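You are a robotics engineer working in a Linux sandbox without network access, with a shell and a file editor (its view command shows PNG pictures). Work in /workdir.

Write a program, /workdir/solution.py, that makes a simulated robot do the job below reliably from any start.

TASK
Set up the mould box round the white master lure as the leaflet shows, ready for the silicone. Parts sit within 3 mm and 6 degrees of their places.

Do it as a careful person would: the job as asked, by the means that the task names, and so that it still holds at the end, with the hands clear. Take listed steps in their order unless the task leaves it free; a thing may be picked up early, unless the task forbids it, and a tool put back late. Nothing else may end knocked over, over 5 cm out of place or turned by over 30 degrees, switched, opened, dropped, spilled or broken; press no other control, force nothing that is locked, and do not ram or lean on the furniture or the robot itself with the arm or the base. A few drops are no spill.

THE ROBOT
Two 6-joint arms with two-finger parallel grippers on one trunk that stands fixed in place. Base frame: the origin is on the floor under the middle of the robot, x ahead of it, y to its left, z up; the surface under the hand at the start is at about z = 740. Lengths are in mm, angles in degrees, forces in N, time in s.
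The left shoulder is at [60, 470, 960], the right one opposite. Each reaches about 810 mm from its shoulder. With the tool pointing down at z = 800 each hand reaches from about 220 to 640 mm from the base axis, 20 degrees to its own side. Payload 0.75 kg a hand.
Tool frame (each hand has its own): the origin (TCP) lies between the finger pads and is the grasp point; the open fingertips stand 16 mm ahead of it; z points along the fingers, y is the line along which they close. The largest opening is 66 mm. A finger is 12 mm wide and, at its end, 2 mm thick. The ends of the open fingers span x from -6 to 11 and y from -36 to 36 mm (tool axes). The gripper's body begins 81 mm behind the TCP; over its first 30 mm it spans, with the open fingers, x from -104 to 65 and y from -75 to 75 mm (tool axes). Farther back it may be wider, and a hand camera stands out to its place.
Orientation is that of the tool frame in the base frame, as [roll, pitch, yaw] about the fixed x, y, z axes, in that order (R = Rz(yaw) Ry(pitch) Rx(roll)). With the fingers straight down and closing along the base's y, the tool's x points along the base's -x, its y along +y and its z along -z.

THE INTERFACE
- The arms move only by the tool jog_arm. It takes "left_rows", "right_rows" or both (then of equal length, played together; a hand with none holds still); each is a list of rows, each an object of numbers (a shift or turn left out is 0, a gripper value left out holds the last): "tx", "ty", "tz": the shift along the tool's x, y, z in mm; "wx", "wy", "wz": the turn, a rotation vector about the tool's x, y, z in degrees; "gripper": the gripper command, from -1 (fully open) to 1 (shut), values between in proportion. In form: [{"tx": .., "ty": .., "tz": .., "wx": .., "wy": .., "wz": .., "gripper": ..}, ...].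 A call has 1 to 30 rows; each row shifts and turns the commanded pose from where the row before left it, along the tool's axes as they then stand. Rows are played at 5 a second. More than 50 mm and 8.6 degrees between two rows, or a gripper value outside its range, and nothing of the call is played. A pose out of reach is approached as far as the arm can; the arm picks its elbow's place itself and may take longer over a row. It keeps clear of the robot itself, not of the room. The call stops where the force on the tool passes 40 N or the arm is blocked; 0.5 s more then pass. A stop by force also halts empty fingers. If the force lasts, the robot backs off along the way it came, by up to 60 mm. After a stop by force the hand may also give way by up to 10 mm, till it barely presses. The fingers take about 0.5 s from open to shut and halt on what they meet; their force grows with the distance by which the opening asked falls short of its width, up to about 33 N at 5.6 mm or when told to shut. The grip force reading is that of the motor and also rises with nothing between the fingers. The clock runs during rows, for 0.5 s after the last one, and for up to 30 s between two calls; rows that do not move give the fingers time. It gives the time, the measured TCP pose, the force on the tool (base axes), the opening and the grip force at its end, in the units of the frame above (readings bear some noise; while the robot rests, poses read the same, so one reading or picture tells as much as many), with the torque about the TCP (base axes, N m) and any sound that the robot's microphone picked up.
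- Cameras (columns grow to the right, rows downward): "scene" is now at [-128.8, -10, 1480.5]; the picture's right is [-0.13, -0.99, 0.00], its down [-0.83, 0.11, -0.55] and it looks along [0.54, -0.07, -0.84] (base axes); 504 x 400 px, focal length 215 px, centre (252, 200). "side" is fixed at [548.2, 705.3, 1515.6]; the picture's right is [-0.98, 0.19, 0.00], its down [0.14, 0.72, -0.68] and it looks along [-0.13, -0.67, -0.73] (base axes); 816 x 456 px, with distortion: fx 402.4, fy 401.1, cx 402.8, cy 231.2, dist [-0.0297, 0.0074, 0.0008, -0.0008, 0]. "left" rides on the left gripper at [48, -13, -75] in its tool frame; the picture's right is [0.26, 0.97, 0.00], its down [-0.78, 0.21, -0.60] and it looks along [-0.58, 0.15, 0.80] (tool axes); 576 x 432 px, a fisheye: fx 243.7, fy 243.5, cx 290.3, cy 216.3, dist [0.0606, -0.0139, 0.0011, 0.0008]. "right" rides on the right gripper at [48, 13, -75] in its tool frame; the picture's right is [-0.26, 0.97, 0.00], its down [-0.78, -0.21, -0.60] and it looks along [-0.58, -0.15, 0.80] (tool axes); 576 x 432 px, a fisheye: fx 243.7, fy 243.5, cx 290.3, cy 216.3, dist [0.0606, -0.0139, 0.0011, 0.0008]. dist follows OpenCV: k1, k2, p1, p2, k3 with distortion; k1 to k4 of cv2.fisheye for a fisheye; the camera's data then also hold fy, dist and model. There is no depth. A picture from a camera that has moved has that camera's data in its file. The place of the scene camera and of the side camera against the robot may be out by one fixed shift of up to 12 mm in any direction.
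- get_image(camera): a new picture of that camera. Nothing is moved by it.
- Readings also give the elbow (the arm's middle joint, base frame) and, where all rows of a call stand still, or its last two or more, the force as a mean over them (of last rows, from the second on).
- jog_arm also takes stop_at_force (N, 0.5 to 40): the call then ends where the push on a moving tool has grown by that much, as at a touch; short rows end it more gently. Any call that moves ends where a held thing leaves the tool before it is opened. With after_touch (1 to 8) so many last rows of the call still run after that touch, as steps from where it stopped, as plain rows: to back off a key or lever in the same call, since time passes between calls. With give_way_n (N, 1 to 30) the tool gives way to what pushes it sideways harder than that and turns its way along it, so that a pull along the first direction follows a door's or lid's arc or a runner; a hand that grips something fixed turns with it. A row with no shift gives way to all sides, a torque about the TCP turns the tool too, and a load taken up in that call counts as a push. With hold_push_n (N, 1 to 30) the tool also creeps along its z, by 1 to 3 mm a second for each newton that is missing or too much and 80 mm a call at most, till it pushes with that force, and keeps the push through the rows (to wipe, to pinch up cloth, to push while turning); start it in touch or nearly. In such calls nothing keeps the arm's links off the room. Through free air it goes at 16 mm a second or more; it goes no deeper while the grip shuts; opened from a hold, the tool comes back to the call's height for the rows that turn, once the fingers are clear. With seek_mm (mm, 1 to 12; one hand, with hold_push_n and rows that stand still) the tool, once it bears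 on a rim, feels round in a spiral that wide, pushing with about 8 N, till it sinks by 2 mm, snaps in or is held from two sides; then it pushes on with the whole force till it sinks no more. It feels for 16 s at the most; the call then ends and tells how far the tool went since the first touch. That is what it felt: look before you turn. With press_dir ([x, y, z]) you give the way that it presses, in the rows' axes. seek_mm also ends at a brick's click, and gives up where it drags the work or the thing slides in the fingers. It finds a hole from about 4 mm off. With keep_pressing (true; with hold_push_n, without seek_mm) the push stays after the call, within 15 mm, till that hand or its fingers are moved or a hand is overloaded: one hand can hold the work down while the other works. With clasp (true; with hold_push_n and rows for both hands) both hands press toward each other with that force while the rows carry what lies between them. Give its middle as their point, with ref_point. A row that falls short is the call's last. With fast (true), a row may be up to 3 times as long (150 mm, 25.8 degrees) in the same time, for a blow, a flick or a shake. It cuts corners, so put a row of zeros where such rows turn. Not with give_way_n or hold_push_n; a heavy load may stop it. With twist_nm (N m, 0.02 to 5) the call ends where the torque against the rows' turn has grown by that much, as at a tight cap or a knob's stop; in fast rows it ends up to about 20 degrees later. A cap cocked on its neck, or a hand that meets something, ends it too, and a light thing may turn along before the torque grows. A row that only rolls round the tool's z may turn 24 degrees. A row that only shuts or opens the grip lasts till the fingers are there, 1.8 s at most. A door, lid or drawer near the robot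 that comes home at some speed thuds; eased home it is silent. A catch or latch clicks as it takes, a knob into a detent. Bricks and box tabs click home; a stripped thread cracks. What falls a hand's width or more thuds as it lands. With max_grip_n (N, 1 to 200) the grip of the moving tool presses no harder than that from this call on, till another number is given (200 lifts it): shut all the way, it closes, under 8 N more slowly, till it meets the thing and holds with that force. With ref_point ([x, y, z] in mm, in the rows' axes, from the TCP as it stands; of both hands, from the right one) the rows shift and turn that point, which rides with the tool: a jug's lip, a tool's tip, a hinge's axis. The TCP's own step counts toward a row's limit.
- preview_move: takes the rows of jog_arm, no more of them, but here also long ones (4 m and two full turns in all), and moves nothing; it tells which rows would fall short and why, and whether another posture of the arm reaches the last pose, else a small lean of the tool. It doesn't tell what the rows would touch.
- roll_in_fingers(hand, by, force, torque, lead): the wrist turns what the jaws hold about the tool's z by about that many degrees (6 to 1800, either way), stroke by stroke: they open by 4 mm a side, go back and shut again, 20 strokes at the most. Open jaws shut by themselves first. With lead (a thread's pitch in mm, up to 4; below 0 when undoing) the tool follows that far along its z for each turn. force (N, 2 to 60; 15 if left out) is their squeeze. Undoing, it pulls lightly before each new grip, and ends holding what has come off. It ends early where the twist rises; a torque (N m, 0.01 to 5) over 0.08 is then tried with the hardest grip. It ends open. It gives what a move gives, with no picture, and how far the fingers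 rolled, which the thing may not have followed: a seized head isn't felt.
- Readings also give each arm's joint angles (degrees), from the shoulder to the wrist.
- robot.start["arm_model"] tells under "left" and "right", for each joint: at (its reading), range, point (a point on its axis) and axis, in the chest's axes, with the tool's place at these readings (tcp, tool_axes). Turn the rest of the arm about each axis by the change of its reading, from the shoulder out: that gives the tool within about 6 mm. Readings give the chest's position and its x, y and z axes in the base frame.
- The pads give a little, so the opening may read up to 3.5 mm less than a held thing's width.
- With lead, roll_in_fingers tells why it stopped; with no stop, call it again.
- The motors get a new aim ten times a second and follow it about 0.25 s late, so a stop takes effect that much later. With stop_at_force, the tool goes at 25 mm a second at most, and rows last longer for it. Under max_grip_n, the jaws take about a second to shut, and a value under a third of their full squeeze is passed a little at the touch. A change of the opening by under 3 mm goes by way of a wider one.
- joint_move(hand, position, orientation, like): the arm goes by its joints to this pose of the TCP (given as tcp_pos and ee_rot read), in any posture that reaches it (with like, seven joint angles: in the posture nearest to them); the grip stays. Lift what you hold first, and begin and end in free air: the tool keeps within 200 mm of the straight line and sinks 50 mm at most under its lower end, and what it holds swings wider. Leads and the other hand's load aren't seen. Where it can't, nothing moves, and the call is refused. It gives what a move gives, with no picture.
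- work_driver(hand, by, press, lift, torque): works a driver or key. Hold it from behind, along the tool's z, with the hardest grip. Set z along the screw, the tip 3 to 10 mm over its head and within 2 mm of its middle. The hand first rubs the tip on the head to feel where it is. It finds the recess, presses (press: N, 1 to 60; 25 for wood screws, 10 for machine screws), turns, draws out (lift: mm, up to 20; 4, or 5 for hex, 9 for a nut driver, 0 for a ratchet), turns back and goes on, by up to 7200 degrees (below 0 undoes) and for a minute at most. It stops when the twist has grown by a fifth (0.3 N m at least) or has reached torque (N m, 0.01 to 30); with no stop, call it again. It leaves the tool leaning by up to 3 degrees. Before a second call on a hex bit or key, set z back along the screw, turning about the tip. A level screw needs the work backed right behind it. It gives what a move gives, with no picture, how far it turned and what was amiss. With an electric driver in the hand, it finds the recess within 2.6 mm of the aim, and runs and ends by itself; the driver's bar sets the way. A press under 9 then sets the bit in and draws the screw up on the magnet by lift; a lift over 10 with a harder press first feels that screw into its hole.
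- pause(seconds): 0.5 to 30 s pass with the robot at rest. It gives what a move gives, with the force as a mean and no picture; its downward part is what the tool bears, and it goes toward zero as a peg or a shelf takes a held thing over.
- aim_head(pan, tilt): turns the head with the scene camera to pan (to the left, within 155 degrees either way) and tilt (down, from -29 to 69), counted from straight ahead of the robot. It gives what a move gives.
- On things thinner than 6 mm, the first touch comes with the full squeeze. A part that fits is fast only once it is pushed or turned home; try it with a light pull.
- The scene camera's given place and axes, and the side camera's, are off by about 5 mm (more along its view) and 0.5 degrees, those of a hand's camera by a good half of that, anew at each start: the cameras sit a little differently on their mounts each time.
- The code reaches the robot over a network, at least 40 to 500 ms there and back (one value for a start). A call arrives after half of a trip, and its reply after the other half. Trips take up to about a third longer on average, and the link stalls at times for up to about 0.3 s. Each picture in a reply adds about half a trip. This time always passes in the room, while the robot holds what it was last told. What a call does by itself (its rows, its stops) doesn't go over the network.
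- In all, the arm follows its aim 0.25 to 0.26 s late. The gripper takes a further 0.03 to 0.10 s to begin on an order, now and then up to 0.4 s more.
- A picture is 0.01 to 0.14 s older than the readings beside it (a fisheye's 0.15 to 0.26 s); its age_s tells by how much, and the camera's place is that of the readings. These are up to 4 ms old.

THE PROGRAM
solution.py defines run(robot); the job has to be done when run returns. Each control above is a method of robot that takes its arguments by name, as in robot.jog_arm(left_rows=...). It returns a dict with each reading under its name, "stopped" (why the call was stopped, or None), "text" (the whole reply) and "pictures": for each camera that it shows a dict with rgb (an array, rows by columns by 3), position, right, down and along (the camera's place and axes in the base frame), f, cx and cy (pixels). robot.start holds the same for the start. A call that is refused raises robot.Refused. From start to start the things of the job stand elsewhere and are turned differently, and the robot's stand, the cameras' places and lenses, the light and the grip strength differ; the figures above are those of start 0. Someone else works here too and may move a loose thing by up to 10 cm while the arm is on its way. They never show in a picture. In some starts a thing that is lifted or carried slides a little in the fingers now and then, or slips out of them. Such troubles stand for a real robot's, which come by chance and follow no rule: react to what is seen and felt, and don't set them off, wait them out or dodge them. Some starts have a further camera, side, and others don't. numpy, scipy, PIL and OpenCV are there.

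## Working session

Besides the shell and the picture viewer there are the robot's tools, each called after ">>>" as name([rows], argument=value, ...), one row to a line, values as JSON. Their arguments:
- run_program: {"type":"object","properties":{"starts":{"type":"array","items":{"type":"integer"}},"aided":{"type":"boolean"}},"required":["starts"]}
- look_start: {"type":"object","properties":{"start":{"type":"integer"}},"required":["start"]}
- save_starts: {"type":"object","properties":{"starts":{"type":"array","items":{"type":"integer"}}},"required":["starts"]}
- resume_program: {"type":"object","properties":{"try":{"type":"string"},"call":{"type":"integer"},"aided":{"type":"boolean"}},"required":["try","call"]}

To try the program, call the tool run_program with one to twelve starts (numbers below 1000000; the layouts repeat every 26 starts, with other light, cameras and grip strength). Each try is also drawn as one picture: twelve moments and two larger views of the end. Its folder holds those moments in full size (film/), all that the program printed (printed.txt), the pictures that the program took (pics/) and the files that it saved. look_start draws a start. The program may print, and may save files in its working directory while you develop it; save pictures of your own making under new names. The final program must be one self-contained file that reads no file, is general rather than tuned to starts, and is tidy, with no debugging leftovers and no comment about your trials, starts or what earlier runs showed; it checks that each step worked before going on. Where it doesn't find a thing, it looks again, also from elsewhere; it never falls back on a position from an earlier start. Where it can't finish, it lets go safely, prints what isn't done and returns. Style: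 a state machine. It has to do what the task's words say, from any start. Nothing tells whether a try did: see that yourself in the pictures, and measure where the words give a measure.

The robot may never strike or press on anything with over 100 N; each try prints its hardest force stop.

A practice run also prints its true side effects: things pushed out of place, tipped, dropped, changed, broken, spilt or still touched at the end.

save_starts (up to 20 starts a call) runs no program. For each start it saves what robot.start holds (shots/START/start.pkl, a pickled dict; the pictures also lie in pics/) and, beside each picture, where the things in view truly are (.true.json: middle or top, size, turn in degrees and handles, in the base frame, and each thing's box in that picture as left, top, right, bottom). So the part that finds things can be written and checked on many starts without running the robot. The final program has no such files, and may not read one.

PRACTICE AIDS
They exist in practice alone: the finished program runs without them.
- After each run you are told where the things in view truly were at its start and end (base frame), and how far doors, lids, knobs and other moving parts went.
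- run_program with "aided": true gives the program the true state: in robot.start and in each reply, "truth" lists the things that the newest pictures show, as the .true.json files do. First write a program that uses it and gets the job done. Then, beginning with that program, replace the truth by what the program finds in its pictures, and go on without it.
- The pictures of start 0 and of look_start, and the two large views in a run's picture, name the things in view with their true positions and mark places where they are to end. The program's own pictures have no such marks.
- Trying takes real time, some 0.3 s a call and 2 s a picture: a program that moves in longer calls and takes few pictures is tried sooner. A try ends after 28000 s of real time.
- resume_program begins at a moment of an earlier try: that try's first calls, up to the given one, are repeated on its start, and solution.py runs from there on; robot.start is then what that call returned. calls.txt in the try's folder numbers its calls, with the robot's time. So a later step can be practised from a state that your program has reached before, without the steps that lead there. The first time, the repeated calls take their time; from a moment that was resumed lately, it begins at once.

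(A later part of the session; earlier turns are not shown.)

View /workdir/tmp/a.png

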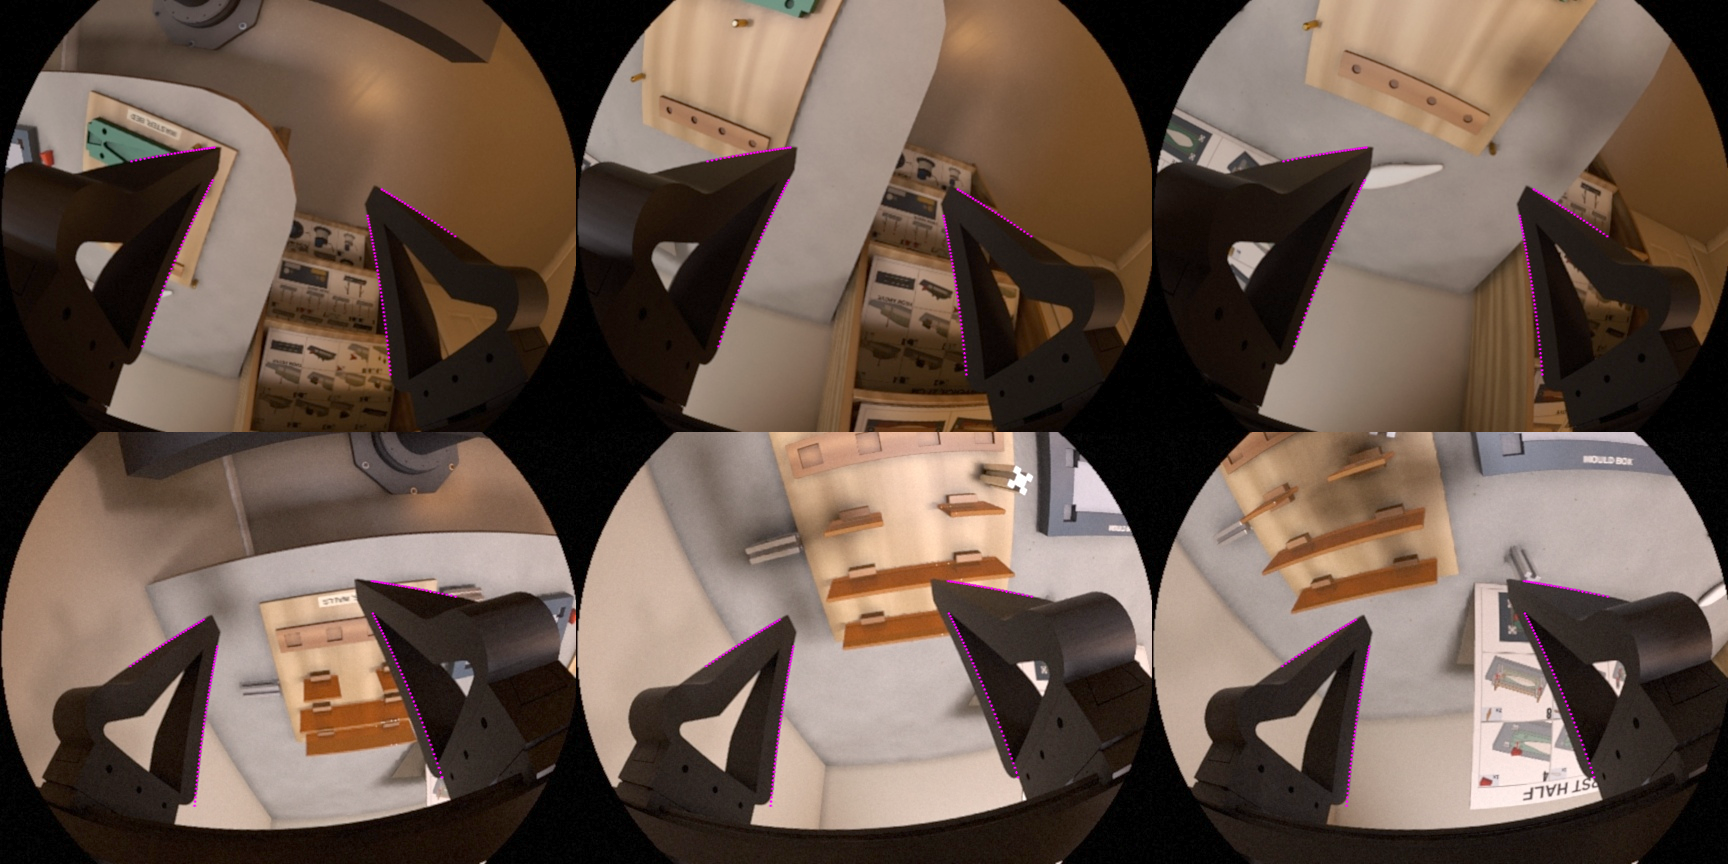

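```bash
cd /workdir && wc -l parts/*.py && cat build.sh && ls runs | tail -12
```

```text
   169 parts/10_math.py
   156 parts/20_shapes.py
   104 parts/25_parts.py
   173 parts/30_vision.py
   228 parts/40_scene.py
   180 parts/50_arm.py
    92 parts/55_calibration.py
   283 parts/57_finder.py
   329 parts/60_planner.py
   605 parts/70_job.py
   118 parts/90_dev.py
  2437 total
#!/bin/bash
cd /workdir; if [ "$1" = final ]; then cat parts/[0-8]*.py > solution.py; else cat parts/[0-9]*.py > solution.py; echo "DEV.update($1)" >> solution.py; fi; python3 -m py_compile solution.py && wc -l solution.py
020_start31
020_start34
020_start35
020_start63
021_start21
021_start23
021_start25
021_start53
021_start56
021_start60
021_start74
021_start76
```

```bash
cd /workdir && cat parts/70_job.py
```

```text
# ---------------------------------------------------------------- the job

State = enum.Enum('State', 'SURVEY CHOOSE SEARCH APPROACH GRASP CARRY HAND_OVER SEAT SET_DOWN CHECK ALIGN EXAMINE INSPECT RECOVER FINISH DONE')
FIRST_LOOKS = ((300, 470, 960, 0, -5), (500, 460, 940, 0, 5), (540, 300, 950, 0, 15), (470, 150, 940, 10, 10),
               (330, 170, 950, 10, -5), (390, 320, 940, 0, -5))
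COUNTS = collections.Counter(place.kind for places in places_in_order() for place in places)
MOST_CHOICES, MOST_SETBACKS, MOST_CARRIES, MOST_ALIGNINGS, MOST_TURNINGS = 120, 24, 4, 5, 4
# One picture tells a held part's distance worst, so the taps at a seat also try it nearer and farther.
TAP_DEPTHS = (0, 0, 0, 2, -2, 0, 4, -4, 0, 6, -6, 0)
LOOSE_GRIP, LIGHT_GRIP = 2, 8
SLIDING, PIVOTING = (4, .5, 5, 1, 1.5, 1), (4, .5, 5, 1, 10, 1)
# The bed's way into its recess: x, y and z of its leading corner from the seat, then its roll and pitch.
TUCK = ((-3.5, -3.5, 5, 4, 2), (-3.5, -3.5, -3, 4, 2), (3.5, -3.5, -5, 4, 1), (3.5, 3, -5, 3, 0), (3, 3, -5, 0, 0))
# A wall's way into its grooves: x of its leading corner from the seat, z from the post's top, the share of its pitch,
# and the end that has to be in line with its groove before going on.
FEED = ((4.5, 4, 1, 0), (4.5, -7, 1, -1), (-4, -8, 1, 0), (-4, -7, 0, 1), (0, -9, 0, 0))


def misfit(kind, T, seat):
    """The shift, and the turn about its middle, that bring a part to the nearest form of its seat."""
    if kind.name == 'peg':
        return np.r_[seat[:3, 3] - T[:3, 3], rotvec(turn_onto(T[:3, 2], seat[:3, 2]))]
    turn = min((rotvec((seat @ S)[:3, :3] @ T[:3, :3].T) for S in kind.symmetries), key=norm)
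    return np.r_[seat[:3, 3] - T[:3, 3], turn]


def foot_moves(kind, T, off):
    """How far a step moves the underside of a part sideways, and how far down, at the most."""
    foot = kind.cloud @ T[:3, :3].T
    moves = off[:3] + np.cross(np.radians(off[3:]), foot[foot[:, 2] < foot[:, 2].min() + 5])
    return norm(moves[:, :2], axis=1).max(), -moves[:, 2].min()


def coverage(scene, views, points, but=()):
    """How well each point has been seen: 1 for each clear view from near by."""
    things = scene.things(but)
    return sum((view.sees(points, things) * np.minimum(300 / norm(points - view.eye, axis=1), 1) ** 4 for view in views), np.zeros(len(points)))


class Job:
    def __init__(self, robot):
        self.robot, self.scene = robot, Scene()
        self.arms = [Arm(robot, hand) for hand in HANDS]
        self.arm, self.calibration, self.drift = self.arms[0], None, np.eye(4)
        self.part, self.place, self.take, self.spot, self.passed = None, None, None, None, False
        self.leave, self.seat_pose, self.astray = None, None, 0.
        self.choices, self.setbacks, self.carries, self.alignings, self.turnings = 0, 0, 0, 0, 0
        self.unsure, self.doubted, self.wanted, self.sought, self.lost = False, [], None, set(), {}

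    def run(self):
        state = State.SURVEY
        while state is not State.DONE:
            try:
                state = getattr(self, state.name.lower())()
            except (Setback, self.robot.Refused) as trouble:
                print(f'{state.name}: {trouble}')
                self.setbacks, self.unsure = self.setbacks + 1, True
                state = State.DONE if state is State.FINISH else State.RECOVER if self.setbacks < MOST_SETBACKS + 4 else State.FINISH
        for place in self.scene.places:
            if not place.part:
                print(f'Not done: a {place.kind.name} is not in its place.')

    # ---- moving and looking

    def other(self, arm):
        return self.arms[arm is self.arms[0]]

    def in_way(self, arm):
        """Everything that the arm could run into."""
        other = self.other(arm)
        return self.scene.things([arm.part, other.part]) + other.things()

    def go(self, arm, goal, **options):
        self.arm = arm
        if not arm.follow(route(self.in_way(arm), arm, goal), **options):
            raise Setback('the arm was stopped on its way')

    def travel(self, arm, tool):
        other = self.other(arm)
        if not other.part and np.abs(other.joints - other.home).max() > 5:
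            self.go(other, other.home, rest=0)
        self.go(arm, arm.joints_for(tool))

    def slide(self, tool, **options):
        if not self.arm.slide(tool, **options):
            raise Setback('the hand was stopped')

    def look_at(self, points, distances, arms=None, but=(), eye=None):
        found = viewpoint(self.scene, arms or self.arms, points, distances, but, eye)
        if not found:
            raise Setback('there is no place to look from')
        self.travel(*found)
        self.arm.grip(FULLY_OPEN)
        return self.arm.look()

    def look_over(self, points, views, count, distances=(200, 280), but=()):
        """Adds views of those points that have been seen least."""
        for _ in range(count):
            seen = coverage(self.scene, views, points, but)
            views.append(self.look_at(points[seen <= max(.5, np.percentile(seen, 25))], distances, but=but))

    def table_points(self):
        """Points a little above whatever is on the table."""
        points = apply(self.scene.pose_of('room'), list(itertools.product(range(15, 500, 35), range(80, 1170, 35), [22])))
        points[:, 2] += (Obstacles([self.scene.fixtures['plate']]).floor(points) > 0) * 32
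        return points[Obstacles(self.scene.things()).distance(points) > 8]

    def calibrate(self, views, tries=0):
        """Takes the views into the calibration, or into the best borne out of so many fresh ones."""
        landmarks = self.calibration.landmarks
        fresh = [Calibration(self.arms, landmarks).take_in(views) for _ in range(tries)]
        self.calibration = max(fresh, key=lambda calibration: calibration.support) if fresh else self.calibration.take_in(views)
        self.calibration.adopt()
        self.scene.fixtures.update({name: (shape, self.calibration.pose_of(name)) for name, shape in LANDMARKS.items()})
        self.scene.parts = [Part(kind, self.scene.pose_of('walls board') @ T, 'walls board') for kind, T in RACK]

    def around(self, but):
        """The things near the plate, where the working arm sees them."""
        return [(shape, self.drift @ T) for shape, T in self.scene.things(['room', 'robot', *but])]

    def anchor(self, view):
        """Finds the plate in a view; the drift then leads from the scene to where this arm sees it."""
        plate, arm, (shape, seated) = self.scene.pose_of('plate'), view.arm, self.scene.assembly()
        blockers = self.around(['plate', arm.part, *seated]) + ([(arm.part.kind.shape, view.tool @ arm.hold)] if arm.part else [])
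        T, match = self.drift @ plate, Match(plate)
        for scale, tries in ((1, 1), (1, 2), (3, 3)):
            if match.score < .8:
                spread = upright_spread(T, scale * np.array([2.5, 2.5, 1.5, .5, .5, .7]))
                match = max(match, locate(shape, T, [view], spread, blockers, tries), key=merit)
        if match.score < .55 or match.count < 50:
            return False
        moved = gap(plate, match.pose) * FLAT
        if norm(moved * (1, 1, 0, 0, 0, 2)) > (6 if arm.part else 2.5):
            self.scene.move('plate', plate @ step(moved))
        self.drift = match.pose @ inv(self.scene.pose_of('plate'))
        return True

    def on_plate(self, view):
        """The view, placed by where it shows the plate."""
        self.anchor(view)
        view = copy.copy(view)
        view.pose = inv(self.drift) @ view.pose
        return view

    def forget(self, part):
        self.lost[part.kind] = part.pose[:3, 3]
        self.sought.discard(part.kind)
        self.scene.parts.remove(part)

    def judge(self, part, views):
        """The match for a part that should be in its place, and whether it is there."""
        sigmas = (3, 1, .5, 3, 1, 1) if part.kind.name == 'lure' else (1.5, 1.5, 1, 1.5, 1.5, 1.5)
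        blockers = self.scene.things([part])
        match = locate(part.kind.shape, part.pose, views, spread_about(part.pose, part.pose, sigmas), blockers, tries=3)
        if part.kind.name == 'peg':
            match.score *= all(brass_agrees(match.pose, view, self.scene.parts_of(KINDS['bed'])[0].pose, blockers) for view in views)
        off = misfit(part.kind, match.pose, part.pose)
        aside, raised_by = foot_moves(part.kind, part.pose, off)
        sunk = part.kind.name != 'bed' or bool(part.place) or (aside < 2 and raised_by < 1.4)
        hidden = bool(part.place) and match.count < 12
        return match, hidden or match.score > .35 and norm(off[:3]) < 3 and norm(off[3:]) < 6 and sunk

    def take_back(self, part, match):
        """Counts a part as loose again."""
        if part.place:
            part.place.part, part.place = None, None
        part.on = None
        if match.score > .5:
            part.pose = match.pose
        else:
            self.forget(part)

    # ---- gripping

    def come_up(self, stop, way):
        """Brings the open hand in front of its grip, back along the given way, and takes a view."""
        arm, hover = stop.arm, shift(way * RISE) @ stop.tool
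        roomy = Obstacles(self.in_way(arm)).from_fingers([hover], FULLY_OPEN) > 10
        if not roomy:
            arm.grip(stop.opening)
        self.travel(arm, hover)
        arm.grip(FULLY_OPEN if roomy else stop.opening)
        return arm.look()

    def close_on(self, stop, way):
        """Goes the rest of the way and grips; returns how the part may now lie in the fingers, or nothing if they missed it."""
        arm, part = stop.arm, self.part
        arm.grip(stop.opening)
        for distance in (30, 16, 5, 0):
            self.slide(shift(way * distance) @ stop.tool, free=distance > 5)
        blockers = self.scene.things([part]) + self.other(arm).things()[:3]
        match = locate(part.kind.shape, stop.pose, [arm.look()], upright_spread(stop.pose, (1.5, 1.5, .5, .5, .5, 1)), blockers)
        seen = (match.pose if match.score > .4 else stop.pose) @ inv(stop.pose) @ stop.tool
        for opening in (0, min(FULLY_OPEN, stop.width + 10), 0) if stop.askew.any() else (0,):
            arm.grip(opening)
        if not max(stop.width - 6, 1.5) < arm.opening < min(stop.width + 5 + norm(stop.askew) / 2, FULLY_OPEN - 1):
            return []
        off = at_tip(gap(arm.tool @ shift(TIP), seen @ shift(TIP)) * (1, 0, 1, 0, 1, 0))
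        holds = [off @ at_tip(-stop.askew * share) @ inv(stop.grip) for share in np.linspace(0, 1, 1 + int(norm(stop.askew) / 4))]
        arm.part, arm.width, arm.hold, arm.gripped, part.on = part, stop.width, holds[0], holds[0], None
        return holds

    def fit_hold(self, view, hold, sigmas, tries=2):
        T, part = view.tool @ hold, self.arm.part
        return locate(part.kind.shape, T, [view], spread_about(T, view.tool @ shift(TIP), sigmas), self.around([part]), tries)

    def check_hold(self, view):
        """Measures how the part lies in the fingers; it counts as having slid only where the picture plainly says so."""
        arm = self.arm
        if not arm.holding:
            raise Setback('the part is no longer in the fingers')
        best = firm = self.fit_hold(view, arm.gripped, (1, .5, 1, 1, arm.part.kind.swing, 1))
        for sigmas, pivots, margin in ((SLIDING, [0], .13), (PIVOTING, [0] + [20, -20, 45, -45] * int(firm.score < .55), .2)):
            moved = max((self.fit_hold(view, at_tip(np.r_[0, 0, 0, 0, pivot, 0]) @ arm.gripped, sigmas, 4) for pivot in pivots), key=merit)
            if moved.score > best.score + margin + 5 / (firm.count + 1) and moved.count > firm.count / 2:
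                best = moved
        if best is not firm:
            arm.hold = arm.gripped = inv(view.tool) @ best.pose
        elif firm.score > .3:
            arm.hold = inv(view.tool) @ firm.pose

    def let_go(self):
        arm = self.arm
        arm.grip(self.leave.opening)
        arm.part = None
        self.slide(shift(0, 0, RISE) @ arm.tool)

    def withdraw(self, arm):
        """Takes the empty hand away from the other one."""
        for tool in drawn_back(arm, arm.tool):
            arm.slide(tool)

    # ---- seating

    def observe_seat(self):
        view = self.arm.look()
        self.check_hold(view)
        self.anchor(view)
        return self.drift @ self.scene.base_of(self.place) @ self.seat_pose

    def offset(self, T):
        """The step that would bring the held part to the pose."""
        return misfit(self.part.kind, self.arm.tool @ self.arm.hold, T)

    def tool_for(self, T, height):
        """The tool pose that holds the part so high over the pose."""
        return nudge(self.arm.tool @ self.arm.hold, self.offset(shift(0, 0, height) @ T)) @ inv(self.arm.hold)

    def hover(self, T, height):
        for _ in range(3):
            if not self.arm.poise(self.tool_for(T, height)):
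                raise Setback('the hand was stopped')
            off = self.offset(shift(0, 0, height) @ T)
            if foot_moves(self.part.kind, T, off)[0] < .9 and abs(off[2]) < 2:
                break

    def sink(self, T, start):
        """Lowers the part lightly toward the pose, rim by rim, until it is held up."""
        kind = self.part.kind
        levels = sorted([rim - 4 for rim in kind.rims] + [36, 27, 18] * kind.wall + [-2], reverse=True)
        for level in (level for level in levels if level < start):
            clear = self.place.outward(self.scene.pose_of('plate')) * 1.2 * (kind.wall and 0 < level < 20)
            self.slide(self.tool_for(shift(clear) @ T, level), free=False)
            if kind.wall and level > 0:
                self.check_hold(self.arm.look())
            if -self.offset(T)[2] > level + 2.3 + kind.wall:
                break

    def feed_in(self, seat):
        """Leads a wall's near corner down beside its post and into the groove, then its far corner; tells whether both went in."""
        kind, arm = self.part.kind, self.arm
        half, _, low = np.abs(kind.cloud).max(0)
        corner = shift(-half, 0, 5 - low)
        if -self.offset(seat)[2] < kind.rims[0] + 3:
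            self.slide(self.tool_for(seat, kind.rims[0] + 8))
        for x, z, share, end in FEED:
            T = seat @ corner @ pose(ry(-kind.pitch * share), (x, 0, kind.rims[0] + z)) @ inv(corner)
            for _ in range(3):
                self.slide(T @ inv(arm.hold), free=end < 0 or z > 0)
                _, aside, above = apply(inv(T) @ arm.tool @ arm.hold, (end * half, 0, 0))
                if not end or abs(aside) < .9 and above < 2.5:
                    break
            if end and above > 3.2:
                return False
        return True

    def tap_in(self, seat):
        """Lowers the part until it enters, taking new aim each time that it meets a rim."""
        kind, stands = self.part.kind, []
        height = kind.rims[0]
        for tap, depth in enumerate(TAP_DEPTHS):
            if norm(gap(shift(TIP), self.arm.hold @ self.leave.grip @ shift(TIP))) > 10:
< truncated lines 293-311 >
...seat):
        """Leads the bed in by its far corner, loosely held: along to the end of the recess, over to its side, and flat."""
        along, across, _ = -np.sign(apply(inv(seat), shoulder(self.arm.hand)))
        corner = shift(100 * along, 29 * across, -BED_TOP)
        for count, (x, y, z, roll, pitch) in enumerate(TUCK):
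            for push in (0, 3, 6, 9):
                T = seat @ corner @ pose(rx(-roll * across) @ ry(pitch * along), (x * along, (y + push) * across, z)) @ inv(corner)
                if z > 0 or within_reach(self.arm.joints_for(T @ inv(self.arm.hold))):
                    self.slide(T @ inv(self.arm.hold), free=z > 0)
                if y < 0 or gap(seat, self.arm.tool @ self.arm.hold)[1] * across > .3:
                    break
            if count == 1:
                self.arm.grip(0, LOOSE_GRIP)

    # ---- the states

    def survey(self):
        views = []
        for arm in self.arms:
            arm.settle(arm.home)
        for arm in self.arms:
            own, side = [], HANDS[arm.hand]
            for x, y, z, yaw, lean in FIRST_LOOKS:
                arm.follow([inverse(arm.hand, pose(rz(side * yaw) @ ry(-lean) @ DOWN, (x, -side * y, z)))])
                own.append(arm.look())
            arm.follow([arm.home], rest=0)
            calibrate_mount(arm, own)
            arm.tint = table_tint([arm.place_view(view) for view in own])
            views += own
        self.calibration = Calibration(self.arms, rough_landmarks(views))
        self.calibrate(views)
        find_surroundings(self.scene, [view.arm.place_view(view) for view in views])
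        plate = apply(self.scene.pose_of('plate'), PLATE.creases[::8, :3])
        views += [self.look_at(plate, (200, 280), [arm], ['plate']) for arm in self.arms for _ in range(2)]
        self.calibrate(views, 3)
        find_surroundings(self.scene, [view.arm.place_view(view) for view in views])
        points = self.table_points()
        for _ in range(6):
            unseen = points[coverage(self.scene, views, points) < .8]
            if len(unseen) < 6:
                break
            views.append(self.look_at(unseen, (220, 280)))
            self.calibrate(views[-1:])
        views = [view.arm.place_view(view) for view in views]
        for kind in COUNTS:
            if not kind.wall:
                self.scene.parts += [Part(kind.name, match.pose) for match in find_parts(self.scene, kind, views, COUNTS[kind])]
        return State.CHOOSE

    def choose(self):
        self.choices += 1
        if self.choices > MOST_CHOICES or self.setbacks > MOST_SETBACKS:
            return State.FINISH
        if self.doubted:
            self.part = self.doubted.pop()
            self.place = self.part.place
            return State.CHECK
        if self.unsure:
            return State.INSPECT
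        places = self.scene.next_places()
        if not places:
            return State.FINISH
        for self.wanted in COUNTS:
            if self.wanted not in self.sought and len(self.scene.parts_of(self.wanted)) < COUNTS[self.wanted]:
                return State.SEARCH
        self.wanted = places[0].kind
        parts = [part for part in self.scene.parts_of(self.wanted) if not part.place]
        if not parts:
            return State.SEARCH
        errand = plan(self.scene, self.arms, parts, places) or plan_clearing(self.scene, self.arms, parts[0])
        if not errand:
            self.forget(parts[0])
            raise Setback(f'no way was found to move the {self.wanted.name}')
        self.part, self.place, self.take, self.spot, self.passed = errand
        self.drift, self.carries = np.eye(4), 0
        return State.APPROACH

    def search(self):
        kind, views, points = self.wanted, [], self.table_points()
        self.sought.add(kind)
        near = norm(points - self.lost.get(kind, np.inf), axis=1) < 140
        for region, looks, least in [(points[near], 3, .55)] * int(near.any()) + [(points, 4, .55), (points, 4, .5), (points, 4, .42)]:
            self.look_over(region, views, looks)
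            missing = COUNTS[kind] - len(self.scene.parts_of(kind))
            found = [match for match in find_parts(self.scene, kind, views, missing, (False, True)) if match.score > least]
            self.scene.parts += [Part(kind.name, match.pose, tumbled=True) for match in found]
            if len(found) == missing:
                return State.CHOOSE
        print(f'A {kind.name} was not found.')
        self.setbacks += 5
        return State.CHOOSE

    def approach(self):
        part, planned, view = self.part, self.part.pose, self.come_up(self.take, Z)
        match = relocate(self.scene, part, [view], 1.2 if part.on == 'walls board' and follow_board(self.scene, part.on, view) else 3.5)
        if match.score < (.5 if part.kind.wall else .4):
            self.forget(part)
            print(f'The {part.kind.name} is not where it was.')
            return State.CHOOSE
        moved = misfit(part.kind, planned, match.pose)
        part.pose = nudge(planned, moved)
        self.take = self.take._replace(pose=part.pose @ inv(planned) @ self.take.pose)
        return State.GRASP if norm(moved[:3]) < 7 and norm(moved[3:]) < 12 else State.CHOOSE

    def grasp(self):
        arm, holds = self.arm, self.close_on(self.take, Z)
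        if not holds:
            self.forget(self.part)
            raise Setback(f'the {self.part.kind.name} was not gripped')
        self.slide(shift(0, 0, RISE) @ arm.tool)
        view = arm.look()
        if len(holds) > 1:
            arm.gripped = inv(view.tool) @ max((self.fit_hold(view, hold, (1, 1, 1, 1.5, 1.5, 1.5)) for hold in holds), key=merit).pose
        self.check_hold(view)
        return State.CARRY

    def carry(self):
        """Takes the part to its seat if the hand can; else to the other hand or to a spot on the table."""
        arm, part, kind = self.arm, self.part, self.part.kind
        around, held = Obstacles(self.scene.things([part])), Stop(arm, None, inv(arm.hold), None, arm.width, None)
        self.carries += 1
        if self.place and self.spot is None and self.carries <= MOST_CARRIES:
            seats = self.scene.seats(self.place)
            self.leave = not self.passed and Station(kind, seats, [arm], around, LEAVING, held).cheapest()
            if self.leave:
                self.travel(arm, shift(0, 0, kind.rise) @ self.leave.tool)
                return State.SEAT
            if self.passed or kind.wall:
                seat = Station(kind, seats, self.arms, around, LEAVING)
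                _, _, self.leave, take = plan_hand_over(self.scene, part, [(0, held)], self.other(arm), seat)
                if take:
                    self.travel(arm, self.leave.tool)
                    self.take = take
                    return State.HAND_OVER
        for drop, planned in itertools.product((0, 4, 8, 14), (True, False)[self.spot is None:]):
            spots = [self.spot] if planned else free_spots(self.scene, part)
            self.leave = Station(kind, spots, [arm], around, LEAVING, held, drop=drop).cheapest()
            if self.leave:
                self.travel(arm, shift(0, 0, RISE) @ self.leave.tool)
                return State.SET_DOWN
        raise Setback(f'there is no spot for the {kind.name}')

    def hand_over(self):
        giver, kind = self.arm, self.part.kind
        self.check_hold(giver.look())
        take = self.take._replace(pose=giver.tool @ giver.hold @ inv(self.leave.pose) @ self.take.pose)
        way = -take.tool[:3, 2]
        self.travel(take.arm, drawn_back(take.arm, take.tool)[1])
        view = self.come_up(take, way)
        match = locate(kind.shape, take.pose, [view], upright_spread(take.pose, (2.5, 2.5, 2.5, 1, 1, 1)), giver.things()[:3], 4)
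        if match.score < .4 or not self.close_on(take._replace(pose=match.pose), way):
            raise Setback(f'the other hand did not get hold of the {kind.name}')
        giver.grip(self.leave.opening)
        giver.part, self.passed = None, False
        self.withdraw(giver)
        self.check_hold(take.arm.look())
        return State.CARRY

    def seat(self):
        part = self.part
        self.seat_pose = inv(self.scene.base_of(self.place)) @ self.leave.pose
        self.slide(self.tool_for(self.observe_seat(), part.kind.rims[0] + 9))
        (self.tuck_in if part.kind.name == 'bed' else self.tap_in)(self.observe_seat())
        part.pose, part.on = self.scene.base_of(self.place) @ self.seat_pose, 'plate'
        self.let_go()
        return State.CHECK

    def set_down(self):
        arm, spot = self.arm, self.leave.pose
        self.check_hold(arm.look())
        for height in (16, 5, -2):
            self.slide(self.tool_for(spot, height), free=height > 5)
        self.part.pose, self.place = shift(-self.offset(spot)[:2], 0) @ spot, None
        self.let_go()
        return State.CHECK

    def check(self):
        part, place, kind, view = self.part, self.place, self.part.kind, self.arm.look()
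        if not place:
            match = relocate(self.scene, part, [view], 3)
            if match.score < (.5 if kind.wall else .4):
                self.forget(part)
                raise Setback(f'the {kind.name} did not stay where it was set down')
            part.pose = match.pose
            return State.CHOOSE
        match, seated = self.judge(part, [self.on_plate(view)])
        if not seated or part.place or kind.name in ('lure', 'peg'):
            view = self.look_at(apply(part.pose, kind.cloud), np.array([120, 160]) + kind.shape.radius / 2, but=[part])
            match, seated = self.judge(part, [self.on_plate(view)])
        self.astray = gap(part.pose, match.pose)[0]
        if kind.name == 'lure' and match.score > .5 and 1.6 < abs(self.astray) < 15 and self.alignings < MOST_ALIGNINGS:
            return State.ALIGN
        if not seated and part.place and match.score > .5 and not taking_station(self.scene, self.arms, part).cheapest():
            print(f'Not done: the {kind.name} sits badly, where the fingers cannot get at it.')
        elif not seated:
            self.take_back(part, match)
            raise Setback(f'the {kind.name} does not sit in its place')
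        if kind.name == 'peg' and part.tumbled and self.turnings < MOST_TURNINGS:
            return State.EXAMINE
        if kind.name == 'bed' and not part.place:
            part.pose = part.pose @ step(gap(part.pose, match.pose) * FLAT / 2)
        newly, part.place, place.part = not part.place, place, part
        if newly and kind.name == 'peg' and all(other.place for other in self.scene.parts_of(kind)):
            self.doubted += [lure for lure in self.scene.parts_of(KINDS['lure']) if lure.place]
            self.unsure = True
        self.unsure = self.unsure or newly and not self.scene.next_places()
        return State.CHOOSE

    def align(self):
        """Slides the lure along its cavity, held lightly with the fingertips on the bed."""
        part, seat = self.part, self.part.pose
        stop = Station(part.kind, [seat], self.arms, Obstacles(self.scene.things([part])), LEAVING).cheapest()
        self.alignings += 1 if stop else MOST_ALIGNINGS
        if stop:
            self.anchor(self.come_up(stop, Z))
            arm, over = stop.arm, apply(inv(seat) @ stop.tool, FINGER_CLOUD)[:, 2].min() + LURE_RISE
            arm.grip(stop.opening)
            for height in (20, 6, -1):
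                self.slide(shift(seat[:3, 0] * self.astray + Z * (height - over)) @ self.drift @ stop.tool, free=height > 5)
            arm.grip(0, LIGHT_GRIP)
            for _ in range(3):
                if abs(self.astray) > .8 and arm.slide(shift(seat[:3, 0] * -self.astray) @ arm.tool, free=False):
                    self.astray = gap(seat, self.judge(part, [self.on_plate(arm.look())])[0].pose)[0]
            self.leave = stop
            self.let_go()
        return State.CHECK

    def examine(self):
        """Looks down on a seated peg that has tumbled before; one that stands on its chamfered end is taken out again."""
        part, evidence = self.part, 0.
        top = apply(part.pose, np.insert(circle(4), 2, 11, 1))
        for x, y in circle(20, count=8):
            view = self.on_plate(self.look_at(top, (110, 110), but=[part], eye=top.mean(0) + (x, y, 108)))
            match, _ = self.judge(part, [view])
            evidence += chamfer_evidence(match.pose, view)
            if abs(evidence) > .25:
                break
        if evidence > 0:
            part.tumbled = False
            return State.CHECK
        self.turnings += 1
        self.take_back(part, Match(part.pose @ pose(rx(180)), score=1))
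        return State.CHOOSE

    def inspect(self):
        placed, views = [part for part in self.scene.parts if part.place], []
        self.look_over(apply(self.scene.pose_of('plate'), PLATE.creases[::8, :3]), views, 2, (190, 250), ['plate', *placed])
        self.drift = np.eye(4)
        if not any(self.anchor(view) for view in views):
            self.look_over(self.table_points(), views, 4)
            find_plate(self.scene, views)
            raise Setback('the plate is not where it was')
        views = [self.on_plate(view) for view in views]
        uncovered = [part for part in placed if part.kind.name != 'bed' or len(placed) == 1]
        self.unsure, self.doubted = False, [part for part in uncovered if not self.judge(part, views)[1]]
        return State.CHOOSE

    def recover(self):
        if 'room' not in self.scene.fixtures:
            return State.SURVEY
        meeting = norm(self.arms[0].tool[:3, 3] - self.arms[1].tool[:3, 3]) < 200
        for arm in self.arms:
            if arm.part and not arm.holding:
                arm.part.pose = arm.tool @ arm.hold
                self.scene.dropped.add(arm.part.kind)
                self.forget(arm.part)
                arm.part = None
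            if arm.part:
                arm.grip(0)
            elif meeting or arm is self.arm:
                arm.grip(min(FULLY_OPEN, arm.opening + 8))
                if meeting:
                    self.withdraw(arm)
        arm = self.arm = next((arm for arm in self.arms if arm.part), self.arm)
        arm.slide(arm.tool_at(raised(arm, arm.joints, CRUISE)))
        arm.settle(arm.joints)
        self.spot = None
        return State.CARRY if arm.part else State.CHOOSE

    def finish(self):
        arm = self.arm
        if arm.part:
            points = apply(arm.tool @ arm.hold, arm.part.kind.cloud)
            drop = (points[:, 2] - np.maximum(Obstacles(self.scene.things([arm.part])).floor(points), TABLE)).min()
            arm.slide(shift(0, 0, -drop) @ arm.tool, free=False)
            arm.grip(min(FULLY_OPEN, arm.opening + 10))
            arm.part = None
        for arm in self.arms:
            arm.slide(arm.tool_at(raised(arm, arm.joints, CRUISE + 40)))
            arm.follow([arm.home])
        return State.DONE


def run(robot):
    Job(robot).run()
```

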